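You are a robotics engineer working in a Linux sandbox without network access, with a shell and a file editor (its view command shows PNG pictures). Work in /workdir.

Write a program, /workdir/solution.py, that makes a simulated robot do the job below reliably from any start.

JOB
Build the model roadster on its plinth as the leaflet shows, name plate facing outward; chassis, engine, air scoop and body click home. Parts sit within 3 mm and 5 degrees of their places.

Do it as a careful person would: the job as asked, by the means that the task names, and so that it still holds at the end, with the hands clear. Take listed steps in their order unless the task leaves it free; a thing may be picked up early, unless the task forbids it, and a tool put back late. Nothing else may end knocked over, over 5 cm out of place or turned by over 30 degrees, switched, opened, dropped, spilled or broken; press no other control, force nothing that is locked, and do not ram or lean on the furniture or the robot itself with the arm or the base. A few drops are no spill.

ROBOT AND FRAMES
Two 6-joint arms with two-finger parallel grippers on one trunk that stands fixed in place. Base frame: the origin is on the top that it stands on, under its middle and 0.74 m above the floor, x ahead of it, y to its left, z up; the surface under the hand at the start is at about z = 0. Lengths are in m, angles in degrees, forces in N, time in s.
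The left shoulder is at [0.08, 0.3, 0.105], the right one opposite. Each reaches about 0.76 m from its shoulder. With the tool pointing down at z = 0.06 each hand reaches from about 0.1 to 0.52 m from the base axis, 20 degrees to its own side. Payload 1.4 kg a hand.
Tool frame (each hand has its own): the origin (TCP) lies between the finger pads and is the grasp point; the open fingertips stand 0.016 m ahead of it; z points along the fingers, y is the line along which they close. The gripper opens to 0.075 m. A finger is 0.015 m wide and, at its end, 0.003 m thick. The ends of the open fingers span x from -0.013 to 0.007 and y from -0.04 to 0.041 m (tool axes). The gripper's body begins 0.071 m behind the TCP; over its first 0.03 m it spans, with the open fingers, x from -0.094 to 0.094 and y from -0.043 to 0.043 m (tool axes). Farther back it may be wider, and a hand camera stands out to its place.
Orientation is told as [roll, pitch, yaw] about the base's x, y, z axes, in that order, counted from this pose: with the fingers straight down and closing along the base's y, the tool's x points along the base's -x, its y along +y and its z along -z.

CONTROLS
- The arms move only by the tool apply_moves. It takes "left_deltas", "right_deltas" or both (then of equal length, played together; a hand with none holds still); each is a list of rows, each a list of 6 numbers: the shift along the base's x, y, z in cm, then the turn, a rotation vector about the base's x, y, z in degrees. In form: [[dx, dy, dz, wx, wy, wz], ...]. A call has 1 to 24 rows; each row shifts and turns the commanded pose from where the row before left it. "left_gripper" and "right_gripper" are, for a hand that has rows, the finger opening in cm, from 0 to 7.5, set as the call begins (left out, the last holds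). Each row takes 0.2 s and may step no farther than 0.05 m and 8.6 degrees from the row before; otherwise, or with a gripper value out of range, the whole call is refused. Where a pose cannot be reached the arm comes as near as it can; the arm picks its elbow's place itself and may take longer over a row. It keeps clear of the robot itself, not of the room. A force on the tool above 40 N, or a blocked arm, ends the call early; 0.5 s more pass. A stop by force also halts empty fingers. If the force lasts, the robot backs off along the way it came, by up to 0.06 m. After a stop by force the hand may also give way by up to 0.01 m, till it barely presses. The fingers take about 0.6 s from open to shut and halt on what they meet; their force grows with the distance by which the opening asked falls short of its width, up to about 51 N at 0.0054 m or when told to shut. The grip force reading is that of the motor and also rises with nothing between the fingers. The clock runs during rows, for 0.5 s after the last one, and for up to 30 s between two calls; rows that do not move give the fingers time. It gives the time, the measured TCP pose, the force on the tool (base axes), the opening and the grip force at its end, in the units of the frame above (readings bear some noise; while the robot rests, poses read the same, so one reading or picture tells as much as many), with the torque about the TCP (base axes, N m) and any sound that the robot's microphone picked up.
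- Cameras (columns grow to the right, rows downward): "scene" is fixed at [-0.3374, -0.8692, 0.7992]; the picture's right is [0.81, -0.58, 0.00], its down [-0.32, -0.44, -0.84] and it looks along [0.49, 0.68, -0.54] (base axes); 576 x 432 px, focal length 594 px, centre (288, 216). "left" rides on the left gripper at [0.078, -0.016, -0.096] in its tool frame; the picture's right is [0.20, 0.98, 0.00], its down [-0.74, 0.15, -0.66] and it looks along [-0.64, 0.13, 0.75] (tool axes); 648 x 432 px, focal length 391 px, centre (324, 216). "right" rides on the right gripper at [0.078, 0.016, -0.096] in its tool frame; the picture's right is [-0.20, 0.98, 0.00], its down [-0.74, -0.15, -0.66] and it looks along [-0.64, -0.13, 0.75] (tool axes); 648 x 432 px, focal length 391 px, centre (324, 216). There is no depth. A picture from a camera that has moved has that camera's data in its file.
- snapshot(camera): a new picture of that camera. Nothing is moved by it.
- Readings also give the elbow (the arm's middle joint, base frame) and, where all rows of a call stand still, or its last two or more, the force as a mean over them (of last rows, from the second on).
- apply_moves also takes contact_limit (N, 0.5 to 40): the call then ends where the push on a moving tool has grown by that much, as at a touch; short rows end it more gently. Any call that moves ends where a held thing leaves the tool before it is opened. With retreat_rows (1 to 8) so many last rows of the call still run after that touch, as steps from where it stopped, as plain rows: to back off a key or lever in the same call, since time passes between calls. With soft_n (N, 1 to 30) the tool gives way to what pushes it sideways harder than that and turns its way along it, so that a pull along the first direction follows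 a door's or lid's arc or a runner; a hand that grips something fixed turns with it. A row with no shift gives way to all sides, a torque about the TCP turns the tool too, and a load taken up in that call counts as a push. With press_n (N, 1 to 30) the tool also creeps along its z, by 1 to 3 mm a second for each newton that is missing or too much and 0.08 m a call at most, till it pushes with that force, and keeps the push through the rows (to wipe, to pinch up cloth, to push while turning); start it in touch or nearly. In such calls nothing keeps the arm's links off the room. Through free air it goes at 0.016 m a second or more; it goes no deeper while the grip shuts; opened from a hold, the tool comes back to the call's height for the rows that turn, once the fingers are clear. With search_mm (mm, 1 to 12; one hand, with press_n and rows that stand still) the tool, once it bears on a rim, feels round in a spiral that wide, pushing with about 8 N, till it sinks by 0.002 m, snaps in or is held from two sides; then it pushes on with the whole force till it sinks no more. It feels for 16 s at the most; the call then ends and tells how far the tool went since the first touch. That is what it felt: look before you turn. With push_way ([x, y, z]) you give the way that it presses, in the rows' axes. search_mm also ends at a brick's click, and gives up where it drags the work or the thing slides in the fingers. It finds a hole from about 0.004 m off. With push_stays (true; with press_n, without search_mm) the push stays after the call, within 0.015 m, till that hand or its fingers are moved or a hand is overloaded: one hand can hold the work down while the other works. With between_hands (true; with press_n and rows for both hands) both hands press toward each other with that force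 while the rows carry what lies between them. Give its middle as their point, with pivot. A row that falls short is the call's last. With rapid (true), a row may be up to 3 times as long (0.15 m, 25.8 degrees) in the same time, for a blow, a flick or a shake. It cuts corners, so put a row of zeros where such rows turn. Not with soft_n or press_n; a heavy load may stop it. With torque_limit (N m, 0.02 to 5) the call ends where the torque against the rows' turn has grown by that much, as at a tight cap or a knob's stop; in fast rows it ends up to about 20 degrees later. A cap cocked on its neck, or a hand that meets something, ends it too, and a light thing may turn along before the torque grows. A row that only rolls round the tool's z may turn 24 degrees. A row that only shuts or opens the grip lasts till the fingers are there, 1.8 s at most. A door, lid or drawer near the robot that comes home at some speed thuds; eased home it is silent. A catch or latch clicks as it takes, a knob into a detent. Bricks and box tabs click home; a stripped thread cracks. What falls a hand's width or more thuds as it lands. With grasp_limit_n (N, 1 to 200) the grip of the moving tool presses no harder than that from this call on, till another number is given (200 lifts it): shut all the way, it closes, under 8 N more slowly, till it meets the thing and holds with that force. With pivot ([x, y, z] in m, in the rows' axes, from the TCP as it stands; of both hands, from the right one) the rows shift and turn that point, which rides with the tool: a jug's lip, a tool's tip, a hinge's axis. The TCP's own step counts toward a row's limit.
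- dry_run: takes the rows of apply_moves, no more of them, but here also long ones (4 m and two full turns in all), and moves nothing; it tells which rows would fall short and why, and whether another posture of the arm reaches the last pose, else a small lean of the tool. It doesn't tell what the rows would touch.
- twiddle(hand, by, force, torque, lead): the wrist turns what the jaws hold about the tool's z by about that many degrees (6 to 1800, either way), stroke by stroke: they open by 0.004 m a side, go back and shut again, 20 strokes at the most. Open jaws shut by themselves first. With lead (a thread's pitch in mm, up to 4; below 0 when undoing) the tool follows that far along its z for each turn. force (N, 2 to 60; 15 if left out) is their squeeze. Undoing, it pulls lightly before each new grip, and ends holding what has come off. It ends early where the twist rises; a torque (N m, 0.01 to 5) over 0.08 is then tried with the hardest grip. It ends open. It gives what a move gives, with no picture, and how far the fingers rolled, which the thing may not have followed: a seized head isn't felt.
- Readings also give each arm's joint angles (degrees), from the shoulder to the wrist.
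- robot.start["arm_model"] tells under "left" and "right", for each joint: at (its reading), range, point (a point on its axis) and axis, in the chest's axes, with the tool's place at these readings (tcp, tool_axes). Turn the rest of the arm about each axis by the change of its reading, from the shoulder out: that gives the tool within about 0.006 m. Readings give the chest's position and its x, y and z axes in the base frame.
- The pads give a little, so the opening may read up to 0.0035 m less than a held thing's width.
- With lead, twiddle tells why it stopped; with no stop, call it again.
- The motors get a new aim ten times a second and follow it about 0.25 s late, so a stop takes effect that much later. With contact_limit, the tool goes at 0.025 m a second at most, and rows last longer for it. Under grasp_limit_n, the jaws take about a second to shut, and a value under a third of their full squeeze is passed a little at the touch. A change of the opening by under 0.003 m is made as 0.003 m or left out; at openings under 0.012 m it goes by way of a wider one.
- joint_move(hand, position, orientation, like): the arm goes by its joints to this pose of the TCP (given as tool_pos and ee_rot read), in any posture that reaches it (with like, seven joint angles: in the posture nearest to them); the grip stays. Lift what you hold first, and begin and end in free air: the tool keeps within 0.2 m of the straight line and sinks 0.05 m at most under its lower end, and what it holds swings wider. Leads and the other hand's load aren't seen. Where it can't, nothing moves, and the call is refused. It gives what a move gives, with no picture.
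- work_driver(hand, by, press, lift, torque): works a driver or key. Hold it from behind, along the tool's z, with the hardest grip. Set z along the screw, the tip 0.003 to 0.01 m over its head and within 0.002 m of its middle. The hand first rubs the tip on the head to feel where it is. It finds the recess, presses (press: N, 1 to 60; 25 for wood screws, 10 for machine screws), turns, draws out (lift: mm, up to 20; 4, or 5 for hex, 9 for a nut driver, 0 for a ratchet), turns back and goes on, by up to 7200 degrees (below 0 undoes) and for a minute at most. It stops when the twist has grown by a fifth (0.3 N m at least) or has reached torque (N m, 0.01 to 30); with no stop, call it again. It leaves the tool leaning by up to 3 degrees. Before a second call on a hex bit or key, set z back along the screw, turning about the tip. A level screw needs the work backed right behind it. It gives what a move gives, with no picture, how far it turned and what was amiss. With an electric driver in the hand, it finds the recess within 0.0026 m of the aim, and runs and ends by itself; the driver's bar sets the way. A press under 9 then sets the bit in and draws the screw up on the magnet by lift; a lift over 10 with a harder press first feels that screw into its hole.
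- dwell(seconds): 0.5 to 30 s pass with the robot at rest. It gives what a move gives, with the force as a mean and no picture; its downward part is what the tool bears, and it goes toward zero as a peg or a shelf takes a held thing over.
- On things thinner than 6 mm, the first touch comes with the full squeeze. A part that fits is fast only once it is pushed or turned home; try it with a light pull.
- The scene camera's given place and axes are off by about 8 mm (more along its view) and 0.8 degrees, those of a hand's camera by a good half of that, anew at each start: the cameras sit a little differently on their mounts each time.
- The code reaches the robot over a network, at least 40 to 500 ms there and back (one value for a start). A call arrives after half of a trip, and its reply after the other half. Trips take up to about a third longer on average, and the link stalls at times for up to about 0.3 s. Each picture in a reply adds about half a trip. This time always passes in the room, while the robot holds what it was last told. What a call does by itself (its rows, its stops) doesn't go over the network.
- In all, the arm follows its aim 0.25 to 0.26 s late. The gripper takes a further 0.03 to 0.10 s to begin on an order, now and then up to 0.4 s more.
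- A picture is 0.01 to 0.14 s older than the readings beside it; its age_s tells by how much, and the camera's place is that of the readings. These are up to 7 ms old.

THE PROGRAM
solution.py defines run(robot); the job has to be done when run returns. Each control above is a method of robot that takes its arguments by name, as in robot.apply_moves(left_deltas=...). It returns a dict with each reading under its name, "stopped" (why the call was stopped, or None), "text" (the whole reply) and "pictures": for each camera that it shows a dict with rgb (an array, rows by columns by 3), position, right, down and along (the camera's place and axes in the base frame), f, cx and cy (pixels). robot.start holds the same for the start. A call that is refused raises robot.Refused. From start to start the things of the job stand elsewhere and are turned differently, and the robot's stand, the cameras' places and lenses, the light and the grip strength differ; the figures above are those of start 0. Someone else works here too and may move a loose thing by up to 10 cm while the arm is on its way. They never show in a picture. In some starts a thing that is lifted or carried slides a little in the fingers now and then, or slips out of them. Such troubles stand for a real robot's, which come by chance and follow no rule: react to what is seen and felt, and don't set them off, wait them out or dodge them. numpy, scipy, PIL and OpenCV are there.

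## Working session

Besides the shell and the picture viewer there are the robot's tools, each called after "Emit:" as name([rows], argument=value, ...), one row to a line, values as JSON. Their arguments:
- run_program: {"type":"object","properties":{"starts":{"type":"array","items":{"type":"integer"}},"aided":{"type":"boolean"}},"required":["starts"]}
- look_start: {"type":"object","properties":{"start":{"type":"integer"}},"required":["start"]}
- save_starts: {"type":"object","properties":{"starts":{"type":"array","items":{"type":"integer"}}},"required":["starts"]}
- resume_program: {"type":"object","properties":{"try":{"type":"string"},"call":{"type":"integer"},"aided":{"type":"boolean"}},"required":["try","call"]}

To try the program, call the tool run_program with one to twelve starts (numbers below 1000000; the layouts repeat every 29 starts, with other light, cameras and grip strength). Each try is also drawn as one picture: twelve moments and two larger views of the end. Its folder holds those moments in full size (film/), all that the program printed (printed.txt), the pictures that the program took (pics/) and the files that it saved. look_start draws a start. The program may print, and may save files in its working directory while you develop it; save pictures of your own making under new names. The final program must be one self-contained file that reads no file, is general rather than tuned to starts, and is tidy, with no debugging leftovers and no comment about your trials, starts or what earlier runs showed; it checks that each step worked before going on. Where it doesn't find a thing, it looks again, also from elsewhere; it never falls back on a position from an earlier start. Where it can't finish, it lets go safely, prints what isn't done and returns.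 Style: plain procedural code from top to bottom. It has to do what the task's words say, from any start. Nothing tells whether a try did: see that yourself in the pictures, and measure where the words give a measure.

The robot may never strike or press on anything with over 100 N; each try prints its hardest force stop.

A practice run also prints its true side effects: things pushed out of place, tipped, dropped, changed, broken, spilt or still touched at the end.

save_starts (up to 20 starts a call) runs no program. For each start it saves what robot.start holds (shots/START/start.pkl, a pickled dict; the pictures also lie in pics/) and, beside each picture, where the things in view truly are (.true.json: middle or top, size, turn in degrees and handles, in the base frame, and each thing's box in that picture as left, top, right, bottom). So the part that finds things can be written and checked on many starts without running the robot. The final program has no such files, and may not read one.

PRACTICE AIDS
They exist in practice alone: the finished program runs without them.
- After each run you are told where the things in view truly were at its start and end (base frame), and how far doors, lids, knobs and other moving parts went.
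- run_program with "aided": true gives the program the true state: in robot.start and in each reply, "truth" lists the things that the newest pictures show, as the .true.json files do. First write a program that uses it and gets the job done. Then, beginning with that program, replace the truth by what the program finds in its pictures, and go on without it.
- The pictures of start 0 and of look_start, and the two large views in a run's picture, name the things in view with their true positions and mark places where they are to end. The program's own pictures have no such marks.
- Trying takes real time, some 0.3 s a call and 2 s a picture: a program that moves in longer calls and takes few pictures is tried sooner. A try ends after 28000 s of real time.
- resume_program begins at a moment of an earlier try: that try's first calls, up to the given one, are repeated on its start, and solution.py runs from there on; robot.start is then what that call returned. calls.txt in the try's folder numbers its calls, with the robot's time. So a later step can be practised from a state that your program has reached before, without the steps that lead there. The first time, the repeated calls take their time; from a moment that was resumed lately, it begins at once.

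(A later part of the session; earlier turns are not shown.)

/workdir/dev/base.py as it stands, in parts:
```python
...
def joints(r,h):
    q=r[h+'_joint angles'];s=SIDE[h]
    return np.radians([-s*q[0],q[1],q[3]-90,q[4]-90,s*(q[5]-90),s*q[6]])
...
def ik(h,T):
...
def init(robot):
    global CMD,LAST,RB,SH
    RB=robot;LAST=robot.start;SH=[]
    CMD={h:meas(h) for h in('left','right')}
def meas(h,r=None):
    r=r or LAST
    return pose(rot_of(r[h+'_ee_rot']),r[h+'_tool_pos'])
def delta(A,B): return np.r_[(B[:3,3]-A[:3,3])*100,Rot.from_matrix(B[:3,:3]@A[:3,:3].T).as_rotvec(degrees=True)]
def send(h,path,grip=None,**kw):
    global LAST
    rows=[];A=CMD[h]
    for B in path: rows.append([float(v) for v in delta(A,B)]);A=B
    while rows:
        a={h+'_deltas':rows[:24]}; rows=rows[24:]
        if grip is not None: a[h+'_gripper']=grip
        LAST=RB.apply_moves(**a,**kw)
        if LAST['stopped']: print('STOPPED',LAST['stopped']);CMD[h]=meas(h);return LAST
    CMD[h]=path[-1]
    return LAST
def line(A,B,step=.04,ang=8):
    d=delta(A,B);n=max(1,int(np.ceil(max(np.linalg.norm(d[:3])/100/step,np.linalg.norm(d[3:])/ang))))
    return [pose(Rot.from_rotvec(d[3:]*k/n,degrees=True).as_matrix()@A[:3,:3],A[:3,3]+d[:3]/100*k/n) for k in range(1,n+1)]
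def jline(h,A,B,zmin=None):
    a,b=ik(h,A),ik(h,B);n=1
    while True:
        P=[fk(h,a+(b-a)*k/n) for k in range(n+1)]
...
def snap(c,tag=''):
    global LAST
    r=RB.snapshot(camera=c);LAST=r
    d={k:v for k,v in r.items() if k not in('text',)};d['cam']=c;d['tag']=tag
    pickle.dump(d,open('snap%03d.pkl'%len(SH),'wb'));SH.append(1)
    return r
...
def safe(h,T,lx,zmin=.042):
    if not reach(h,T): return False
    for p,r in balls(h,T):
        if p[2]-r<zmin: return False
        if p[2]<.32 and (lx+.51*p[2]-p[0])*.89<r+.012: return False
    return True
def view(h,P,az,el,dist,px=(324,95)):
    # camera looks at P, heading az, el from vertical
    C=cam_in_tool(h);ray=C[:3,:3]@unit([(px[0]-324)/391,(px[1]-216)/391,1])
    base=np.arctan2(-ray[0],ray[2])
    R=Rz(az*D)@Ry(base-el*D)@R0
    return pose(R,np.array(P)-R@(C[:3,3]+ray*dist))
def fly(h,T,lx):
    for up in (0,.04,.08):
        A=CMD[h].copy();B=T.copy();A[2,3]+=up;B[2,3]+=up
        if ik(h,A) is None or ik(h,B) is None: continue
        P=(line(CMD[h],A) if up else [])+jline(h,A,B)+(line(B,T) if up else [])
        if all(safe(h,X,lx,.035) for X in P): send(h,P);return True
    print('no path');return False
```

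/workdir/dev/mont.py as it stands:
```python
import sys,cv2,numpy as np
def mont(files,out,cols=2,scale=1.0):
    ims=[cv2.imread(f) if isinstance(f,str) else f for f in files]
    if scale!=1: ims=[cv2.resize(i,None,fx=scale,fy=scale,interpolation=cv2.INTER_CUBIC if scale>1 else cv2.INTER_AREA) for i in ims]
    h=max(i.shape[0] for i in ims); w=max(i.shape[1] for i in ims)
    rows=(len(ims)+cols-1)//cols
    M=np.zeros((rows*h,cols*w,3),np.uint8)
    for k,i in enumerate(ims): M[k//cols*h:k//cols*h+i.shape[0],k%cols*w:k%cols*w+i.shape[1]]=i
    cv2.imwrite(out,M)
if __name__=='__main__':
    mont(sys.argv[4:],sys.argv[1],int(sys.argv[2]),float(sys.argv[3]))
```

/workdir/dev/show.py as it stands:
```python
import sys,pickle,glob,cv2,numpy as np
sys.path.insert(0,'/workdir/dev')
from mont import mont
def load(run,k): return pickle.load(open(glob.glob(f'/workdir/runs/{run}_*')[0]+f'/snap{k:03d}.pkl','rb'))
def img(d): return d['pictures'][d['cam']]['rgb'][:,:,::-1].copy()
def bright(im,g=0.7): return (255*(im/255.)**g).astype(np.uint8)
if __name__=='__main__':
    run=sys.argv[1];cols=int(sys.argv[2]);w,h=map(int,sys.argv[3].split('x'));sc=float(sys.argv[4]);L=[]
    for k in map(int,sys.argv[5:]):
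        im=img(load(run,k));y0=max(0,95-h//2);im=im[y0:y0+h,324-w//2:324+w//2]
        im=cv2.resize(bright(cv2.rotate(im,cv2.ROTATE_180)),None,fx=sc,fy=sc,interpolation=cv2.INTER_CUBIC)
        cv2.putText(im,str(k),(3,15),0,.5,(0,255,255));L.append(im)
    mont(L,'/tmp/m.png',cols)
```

View /tmp/m1.png

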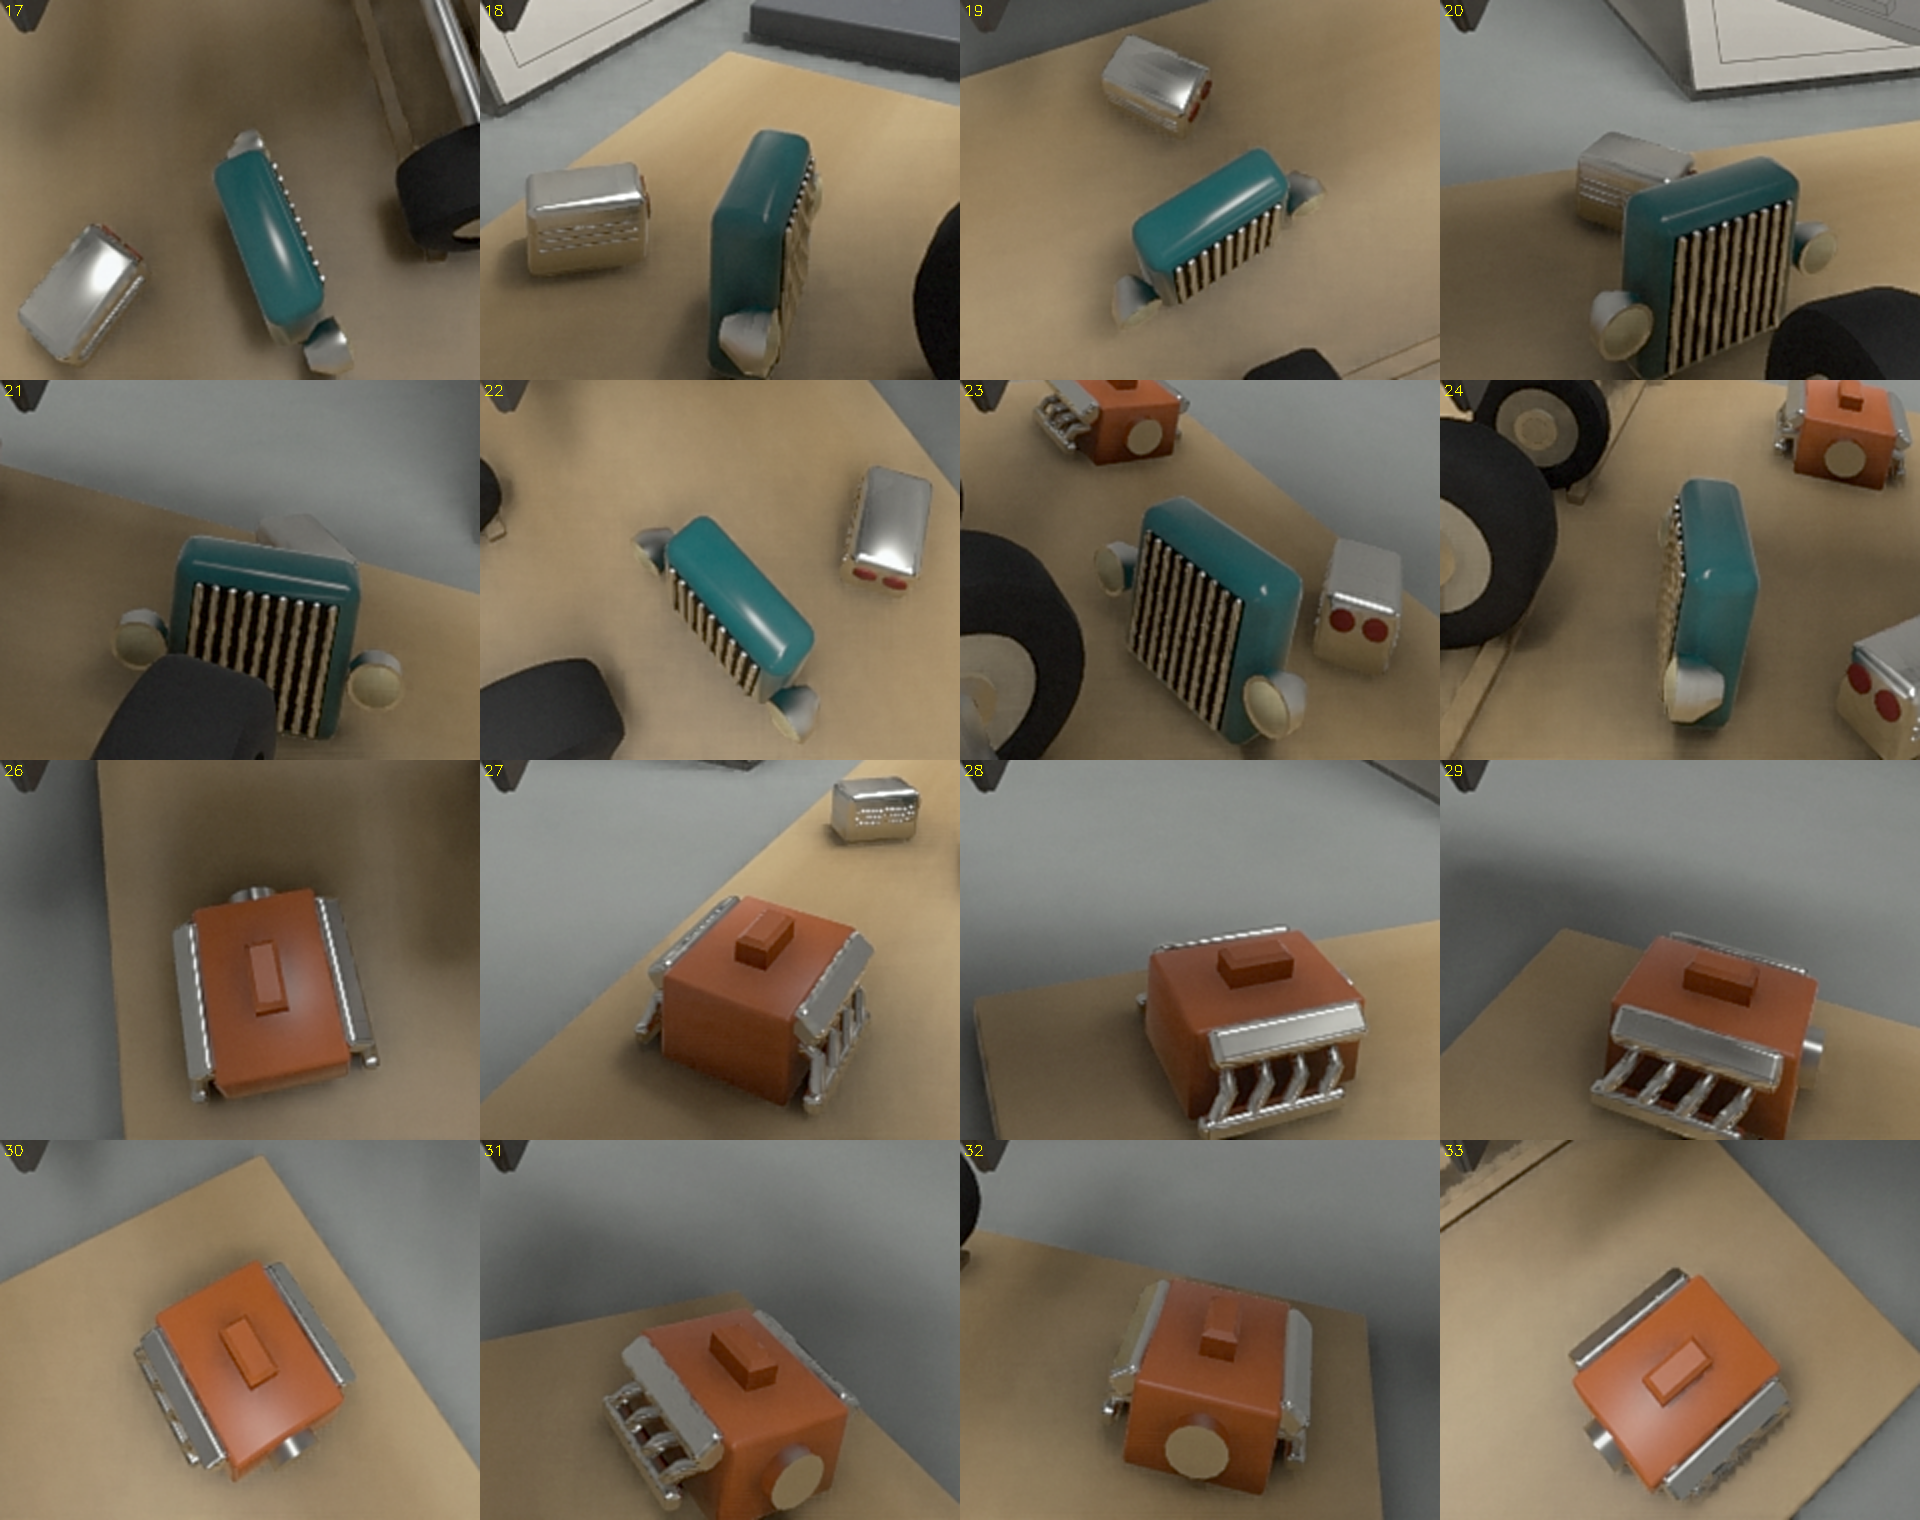

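View /tmp/m2.png

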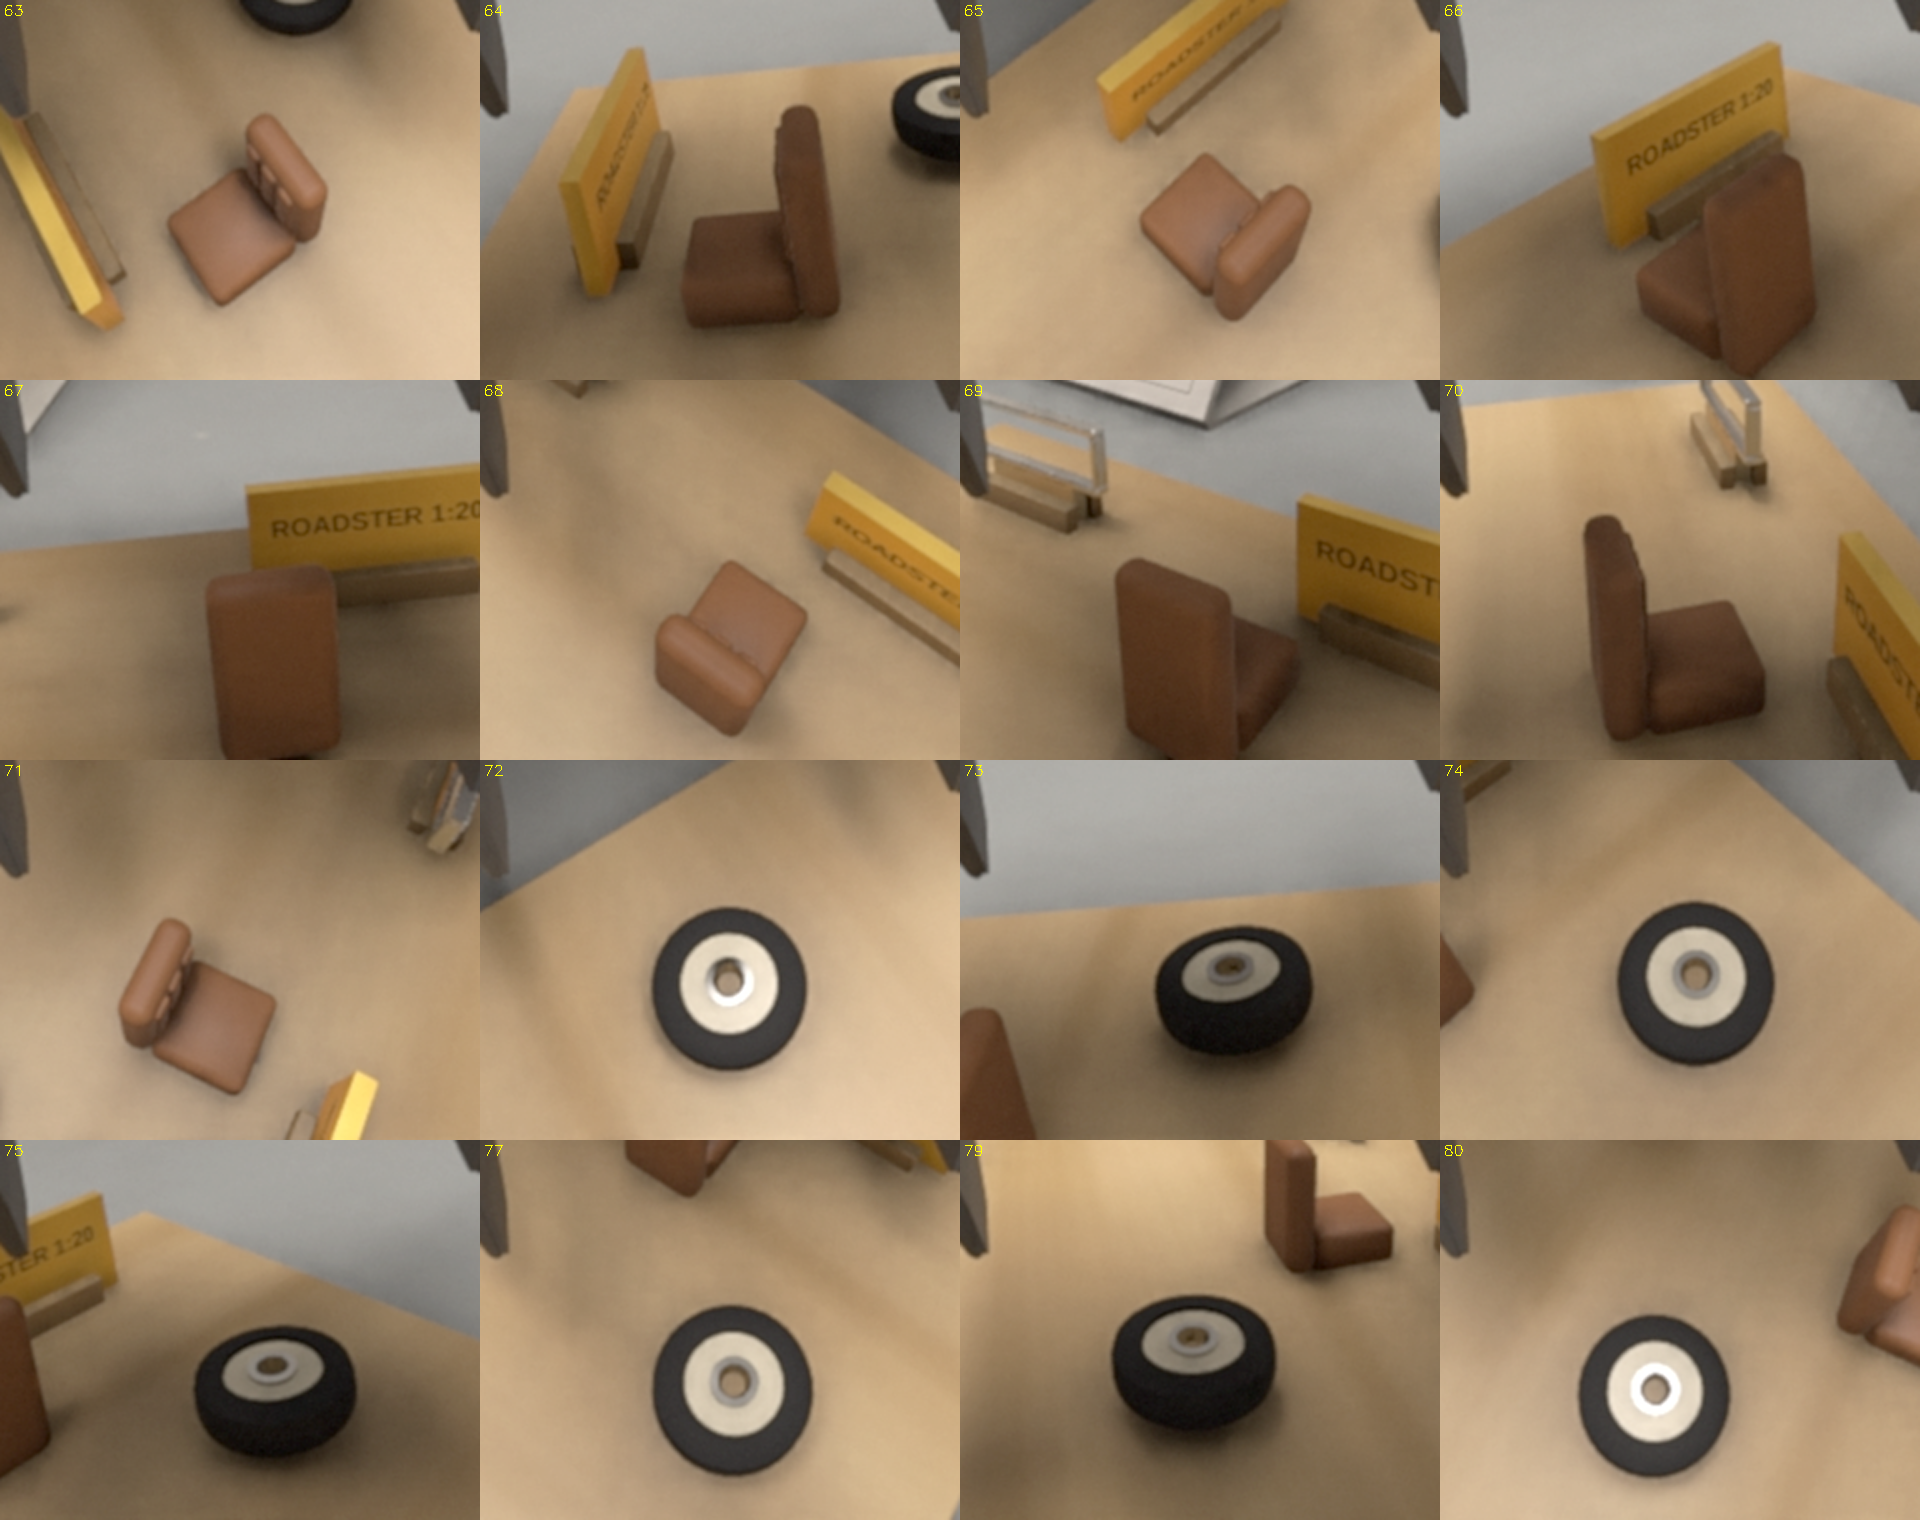

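View /tmp/m.png

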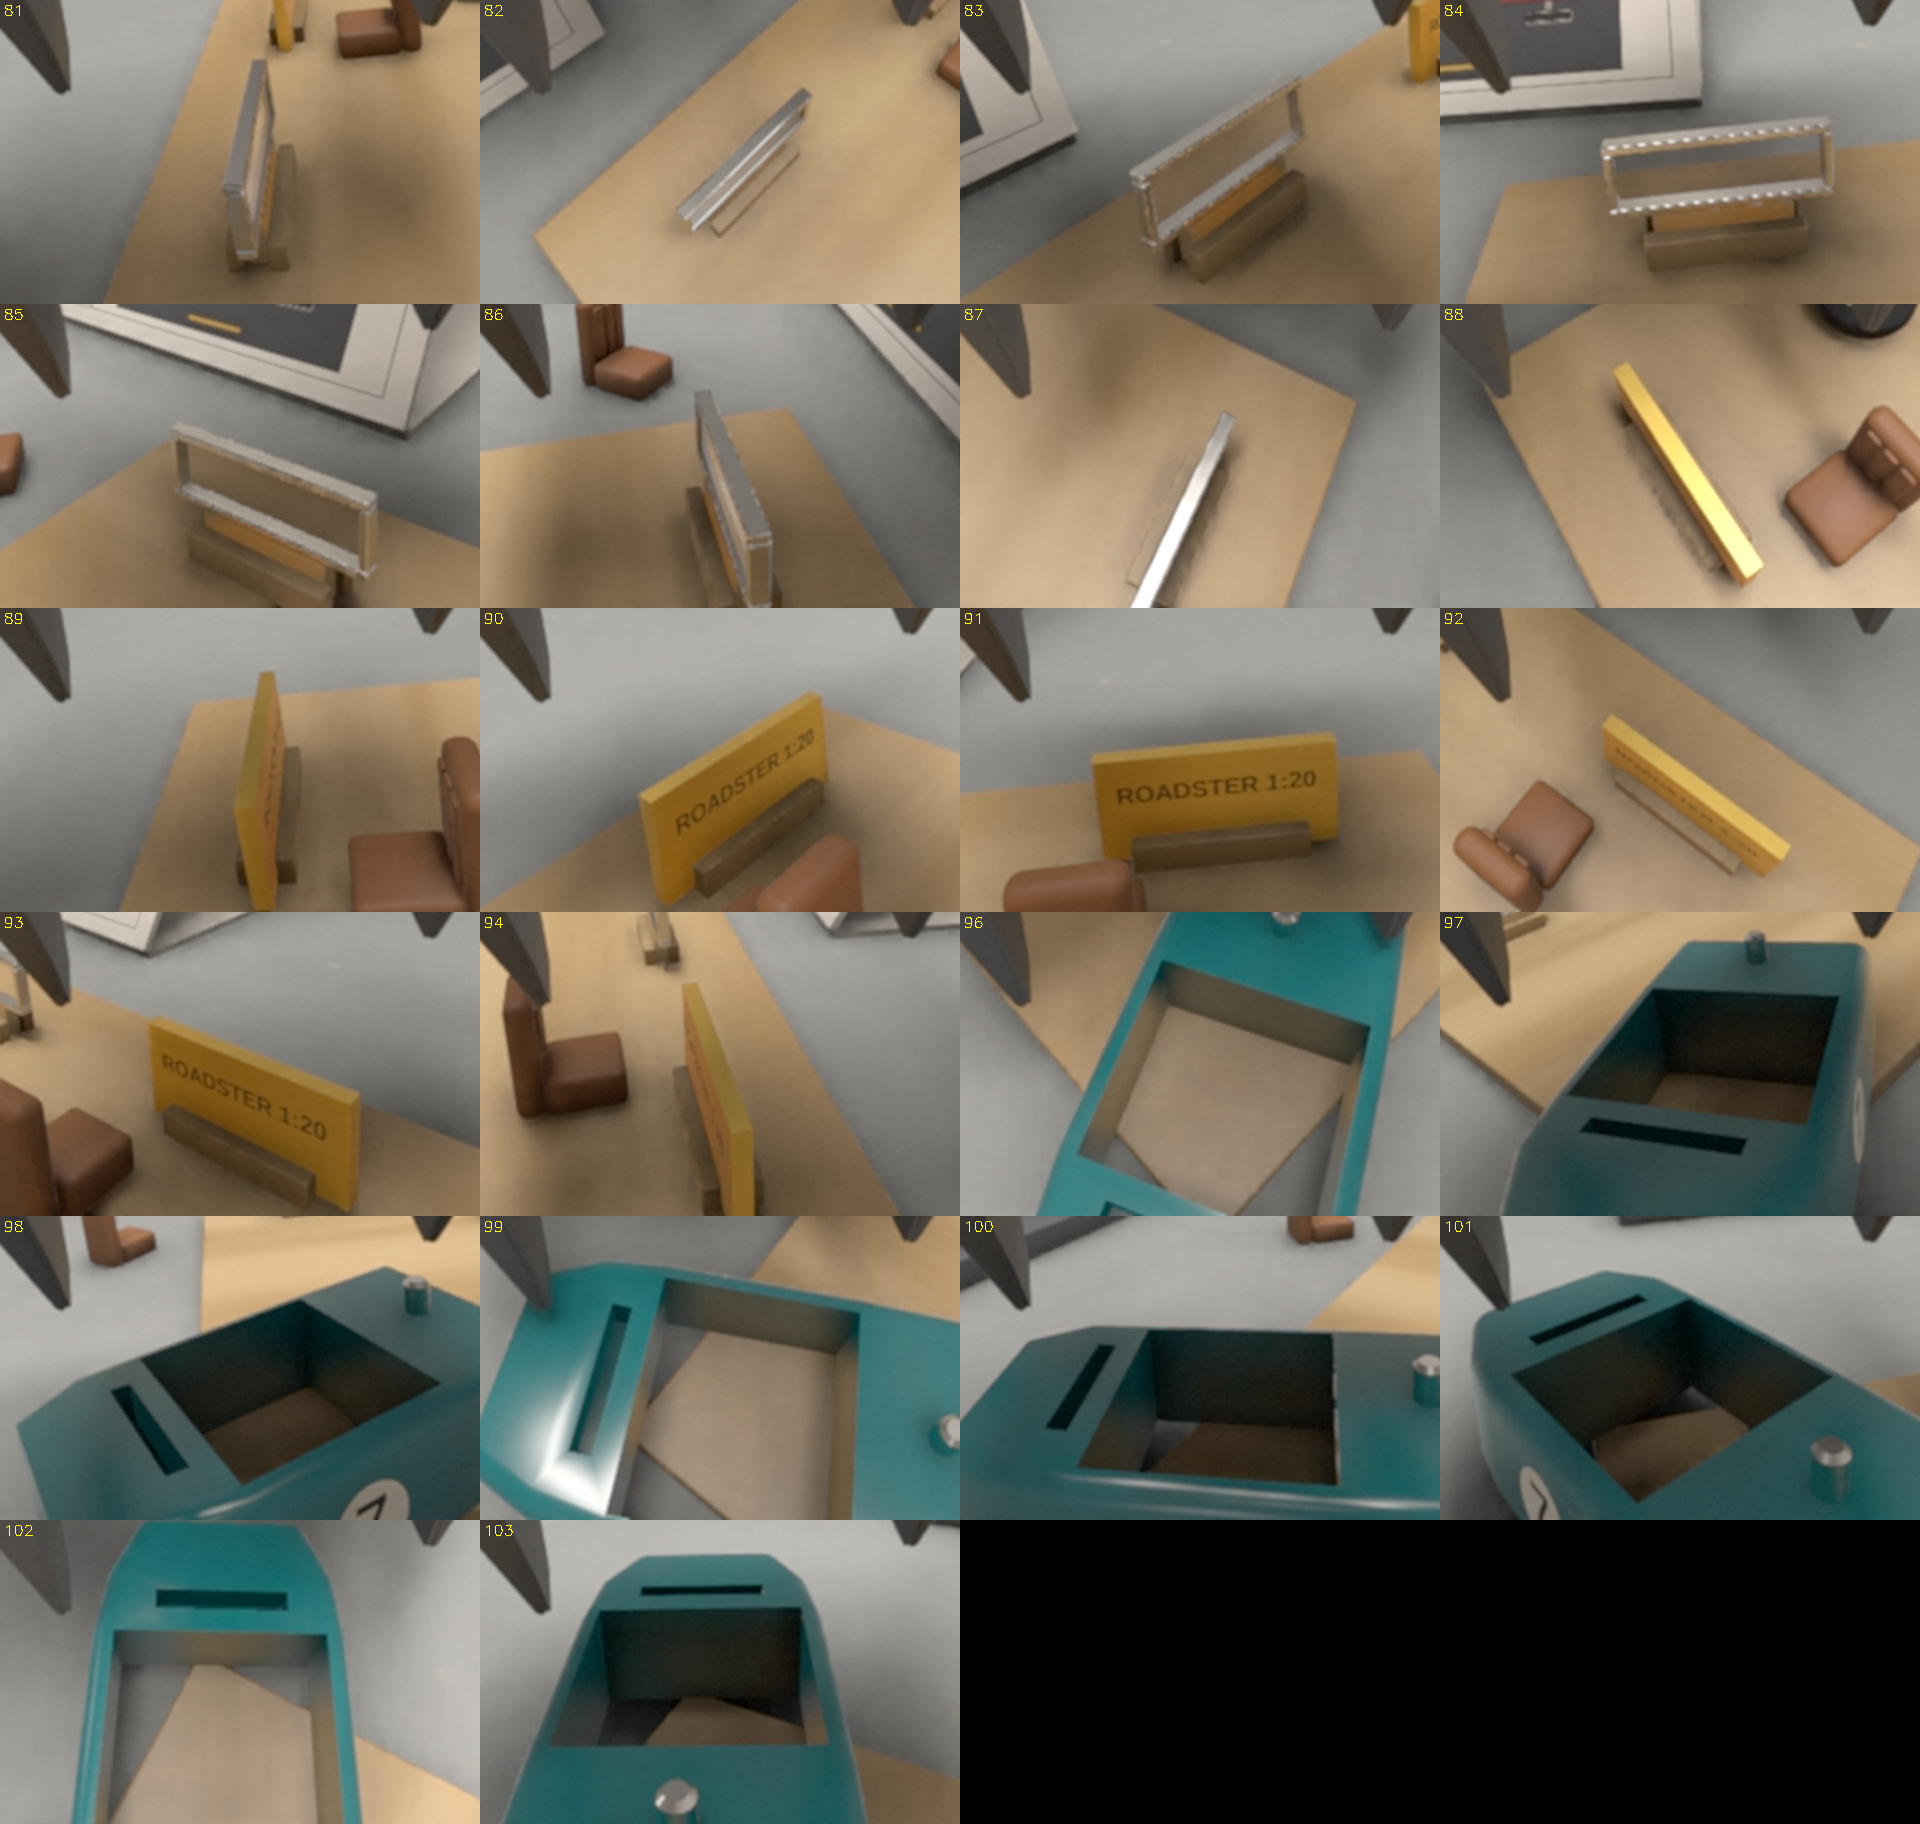

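```bash
cd /workdir; python3 - <<'E'
s=open('dev/base.py').read()
s=s.replace("""    CMD[h]=path[-1]
    return LAST""","""    CMD[h]=path[-1]
    e=delta(CMD[h],meas(h))
    odd=[l for l in LAST['text'].split('\\n') if not l.startswith(('left_','right_','clock','chest')) and 'allow a turn' not in l]
    if odd: print('ODD',odd,e.round(1),(ik(h,CMD[h])/D).round(0),CMD[h][:3,3])
    if np.linalg.norm(e[:3])>.8 or np.linalg.norm(e[3:])>2.5:
        print('SHORT',e.round(1),(ik(h,CMD[h])/D).round(0),(joints(LAST,h)/D).round(0));CMD[h]=meas(h)
    return LAST""")
open('dev/base.py','w').write(s)
E
cat > dev/e4.py <<'E'
def run(robot):
    init(robot)
    tr=robot.start['truth']
    lx=[t for t in tr if t['name']=='coach parts board'][0]['centre'][0]+.24-.0965
    home={h:CMD[h] for h in CMD}
    for h,names in (('left',['model plinth','model chassis']),('right',['model plinth','roadster body'])):
      for n in names:
        for t in [t for t in tr if t['name']==n]:
          for az,el,d0 in [(az,el,d) for d in ((.2,.28) if n=='model plinth' else (.2,)) for az in (-150,-120,-90,-60,-30,0,30,60,90,120,150) for el in (12,42)]:
            for d in np.arange(d0,d0+.05,.01):
                T=view(h,t['centre'],az,el,d,(324,105))
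                if safe(h,T,lx): break
            else: continue
            if fly(h,T,lx): snap(h,n);print(len(SH)-1,n,az,el,round(d,2))
      fly(h,home[h],lx)
E
cat dev/base.py dev/e4.py > solution.py
```

```text
(no output)
```

Emit:
run_program(starts=[24,18], aided=true)

```text
start 24: the program ran to its end; ended at 167 s after 131 calls; force stops 0; side effects: none; picture: runs/007_start24/film.png
truly, at the start (base frame, m): model plinth middle [0.276, 0.031, 0.019], turned -90.0 degrees; thin-tyred axle middle [0.321, 0.367, 0.022], turned 2.0 degrees; fat-tyred axle middle [0.352, 0.225, 0.025], turned 173.0 degrees; model radiator middle [0.399, 0.231, 0.021], turned -178.0 degrees; bucket seat middle [0.361, -0.139, 0.022], turned -65.0 degrees; bucket seat middle [0.281, -0.305, 0.022], turned -120.0 degrees; spare wheel middle [0.344, -0.309, 0.015], turned -93.0 degrees; model windscreen middle [0.423, -0.193, 0.02], turned 177.0 degrees; name plate middle [0.418, -0.298, 0.019], turned -93.0 degrees; model chassis middle [0.248, 0.296, 0.019], turned -88.0 degrees; model engine middle [0.391, 0.351, 0.017], turned -105.0 degrees; air scoop middle [0.439, 0.194, 0.012], turned -51.0 degrees; roadster body middle [0.242, -0.175, 0.023], turned -170.0 degrees; chassis parts board middle [0.318, 0.303, 0.005], turned -88.0 degrees; coach parts board middle [0.343, -0.244, 0.008], turned -93.0 degrees; flannel middle [0.276, 0.55, 0.016], its own corners [[0.392, 0.6, 0.001], [0.328, 0.517, 0.001], [0.198, 0.481, 0.001], [0.202, 0.631, 0.001]], 33% lying open
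truly, at the end (base frame, m): model plinth middle [0.276, 0.031, 0.019], turned -90.0 degrees; thin-tyred axle middle [0.321, 0.367, 0.022], turned 2.0 degrees; fat-tyred axle middle [0.352, 0.225, 0.025], turned 173.0 degrees; model radiator middle [0.399, 0.231, 0.021], turned -178.0 degrees; bucket seat middle [0.361, -0.139, 0.022], turned -65.0 degrees; bucket seat middle [0.281, -0.305, 0.022], turned -120.0 degrees; spare wheel middle [0.344, -0.309, 0.015], turned -93.0 degrees; model windscreen middle [0.423, -0.193, 0.02], turned 177.0 degrees; name plate middle [0.418, -0.298, 0.019], turned -93.0 degrees; model chassis middle [0.248, 0.296, 0.019], turned -88.0 degrees; model engine middle [0.391, 0.351, 0.017], turned -105.0 degrees; air scoop middle [0.439, 0.194, 0.012], turned -51.0 degrees; roadster body middle [0.242, -0.175, 0.023], turned -170.0 degrees; chassis parts board middle [0.318, 0.303, 0.005], turned -88.0 degrees; coach parts board middle [0.343, -0.244, 0.008], turned -93.0 degrees; flannel middle [0.276, 0.55, 0.016], its own corners [[0.392, 0.6, 0.001], [0.328, 0.517, 0.001], [0.198, 0.481, 0.001], [0.202, 0.631, 0.001]], 33% lying open
0 model plinth -150 12 0.2
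1 model plinth -150 42 0.2
2 model plinth -120 12 0.2
3 model plinth -120 42 0.2
4 model plinth -90 42 0.2
5 model plinth -60 42 0.2
6 model plinth -30 42 0.2
7 model plinth 0 42 0.2
8 model plinth 30 12 0.2
9 model plinth 30 42 0.2
10 model plinth 60 12 0.2
11 model plinth -120 42 0.28
12 model plinth -90 42 0.28
13 model plinth -60 42 0.28
14 model plinth -30 42 0.28
15 model plinth 0 42 0.28
16 model plinth 60 12 0.28
17 model chassis -120 12 0.2
18 model chassis -90 12 0.2
19 model chassis -90 42 0.2
20 model chassis -60 12 0.2
21 model chassis -60 42 0.2
22 model chassis -30 12 0.2
23 model chassis -30 42 0.2
24 model chassis 0 12 0.2
25 model chassis 0 42 0.2
26 model chassis 30 12 0.2
27 model chassis 30 42 0.2
28 model chassis 60 12 0.2
29 model chassis 60 42 0.2
30 model chassis 90 12 0.2
31 model chassis 90 42 0.2
32 model chassis 120 12 0.2
33 model plinth -60 12 0.2
34 model plinth -30 12 0.2
35 model plinth -30 42 0.2
36 model plinth 0 42 0.2
37 model plinth 30 42 0.2
38 model plinth 60 42 0.2
39 model plinth 90 42 0.2
40 model plinth 120 42 0.2
41 model plinth 150 12 0.2
42 model plinth 150 42 0.2
43 model plinth 0 42 0.28
44 model plinth 30 42 0.28
45 model plinth 60 42 0.28
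46 model plinth 90 42 0.28
47 model plinth 120 42 0.28
48 roadster body -90 12 0.2
49 roadster body -60 12 0.2
50 roadster body -60 42 0.2
51 roadster body -30 12 0.2
52 roadster body -30 42 0.2
53 roadster body 0 12 0.2
54 roadster body 0 42 0.2
55 roadster body 30 12 0.2
56 roadster body 30 42 0.2
57 roadster body 60 12 0.2
58 roadster body 60 42 0.2
59 roadster body 90 12 0.2
60 roadster body 90 42 0.2
61 roadster body 120 12 0.2
62 roadster body 120 42 0.2
63 roadster body 150 12 0.2

start 18: the program ran to its end; ended at 133 s after 125 calls; force stops 0; side effects: none; picture: runs/007_start18/film.png
truly, at the start (base frame, m): model plinth middle [0.364, 0.084, 0.019], turned -164.0 degrees; thin-tyred axle middle [0.386, 0.404, 0.022], turned 0.0 degrees; fat-tyred axle middle [0.384, 0.28, 0.025], turned 0.0 degrees; model radiator middle [0.511, 0.263, 0.006], turned 12.0 degrees; bucket seat middle [0.473, -0.234, 0.022], turned 18.0 degrees; spare wheel middle [0.377, -0.276, 0.015], turned -78.0 degrees; model windscreen middle [0.424, -0.143, 0.02], turned -168.0 degrees; name plate middle [0.445, -0.246, 0.019], turned -78.0 degrees; model chassis middle [0.31, 0.336, 0.019], turned -90.0 degrees; model engine middle [0.495, 0.405, 0.016], turned -162.0 degrees; air scoop middle [0.262, 0.378, 0.008], turned 86.0 degrees; roadster body middle [0.291, -0.236, 0.023], turned -83.0 degrees; chassis parts board middle [0.38, 0.34, 0.005], turned -90.0 degrees; coach parts board middle [0.359, -0.213, 0.008], turned -78.0 degrees; flannel middle [0.326, 0.6, 0.016], its own corners [[0.442, 0.65, 0.001], [0.378, 0.567, 0.001], [0.248, 0.531, 0.001], [0.252, 0.681, 0.001]], 33% lying open; roadster leaflet middle [0.616, 0.039, 0.133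], turned -89.0 degrees
truly, at the end (base frame, m): model plinth middle [0.364, 0.084, 0.019], turned -164.0 degrees; thin-tyred axle middle [0.386, 0.404, 0.022], turned 0.0 degrees; fat-tyred axle middle [0.384, 0.28, 0.025], turned 0.0 degrees; model radiator middle [0.511, 0.263, 0.006], turned 12.0 degrees; bucket seat middle [0.473, -0.234, 0.022], turned 18.0 degrees; spare wheel middle [0.377, -0.276, 0.015], turned -78.0 degrees; model windscreen middle [0.424, -0.143, 0.02], turned -168.0 degrees; name plate middle [0.445, -0.246, 0.019], turned -78.0 degrees; model chassis middle [0.31, 0.336, 0.019], turned -90.0 degrees; model engine middle [0.495, 0.405, 0.016], turned -162.0 degrees; air scoop middle [0.262, 0.378, 0.008], turned 86.0 degrees; roadster body middle [0.291, -0.236, 0.023], turned -83.0 degrees; chassis parts board middle [0.38, 0.34, 0.005], turned -90.0 degrees; coach parts board middle [0.359, -0.213, 0.008], turned -78.0 degrees; flannel middle [0.326, 0.6, 0.016], its own corners [[0.442, 0.65, 0.001], [0.378, 0.567, 0.001], [0.248, 0.531, 0.001], [0.252, 0.681, 0.001]], 33% lying open; roadster leaflet middle [0.616, 0.039, 0.133], turned -89.0 degrees
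0 model plinth -150 12 0.2
1 model plinth -120 12 0.2
2 model plinth -120 42 0.2
3 model plinth -90 42 0.2
4 model plinth -60 42 0.2
5 model plinth -30 42 0.2
6 model plinth 0 42 0.2
7 model plinth 30 42 0.2
8 model plinth 60 12 0.2
9 model plinth 60 42 0.2
10 model plinth 90 12 0.2
11 model plinth -150 12 0.28
12 model plinth -90 42 0.28
13 model plinth -60 42 0.28
14 model plinth -30 42 0.28
15 model plinth 0 42 0.28
16 model plinth 30 42 0.28
17 model plinth 90 12 0.28
18 model chassis -120 12 0.2
19 model chassis -90 12 0.2
20 model chassis -90 42 0.2
21 model chassis -60 12 0.2
22 model chassis -60 42 0.2
23 model chassis -30 12 0.2
24 model chassis -30 42 0.2
25 model chassis 0 12 0.2
26 model chassis 0 42 0.2
27 model chassis 30 12 0.2
28 model chassis 30 42 0.2
29 model chassis 60 12 0.2
30 model chassis 60 42 0.2
31 model chassis 90 12 0.2
32 model chassis 90 42 0.2
33 model chassis 120 12 0.2
34 model plinth -60 12 0.2
35 model plinth 0 42 0.2
36 model plinth 30 42 0.2
37 model plinth 60 42 0.2
38 model plinth 90 42 0.2
39 model plinth 30 42 0.28
40 model plinth 60 42 0.28
41 model plinth 90 42 0.28
42 roadster body -120 12 0.2
43 roadster body -90 12 0.2
44 roadster body -90 42 0.2
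45 roadster body -60 12 0.2
46 roadster body -60 42 0.2
47 roadster body -30 12 0.2
48 roadster body -30 42 0.2
49 roadster body 0 12 0.2
50 roadster body 0 42 0.2
51 roadster body 30 12 0.2
52 roadster body 30 42 0.2
53 roadster body 60 12 0.2
54 roadster body 60 42 0.2
55 roadster body 90 12 0.2
56 roadster body 90 42 0.2
57 roadster body 120 12 0.2
58 roadster body 120 42 0.2
59 roadster body 150 12 0.2
```

```bash
cd /workdir; sed -i "s#glob.glob(f'/workdir/runs/{run}_\*')\[0\]#sorted(glob.glob(f'/workdir/runs/{run}*'))[0]#" dev/show.py; python3 dev/show.py 007_start24 3 648x300 1 0 1 2 4 6 7 8 33 34 37 39 41 19 24 25 30 53 54 59 60 62
```

```text
(no output)
```

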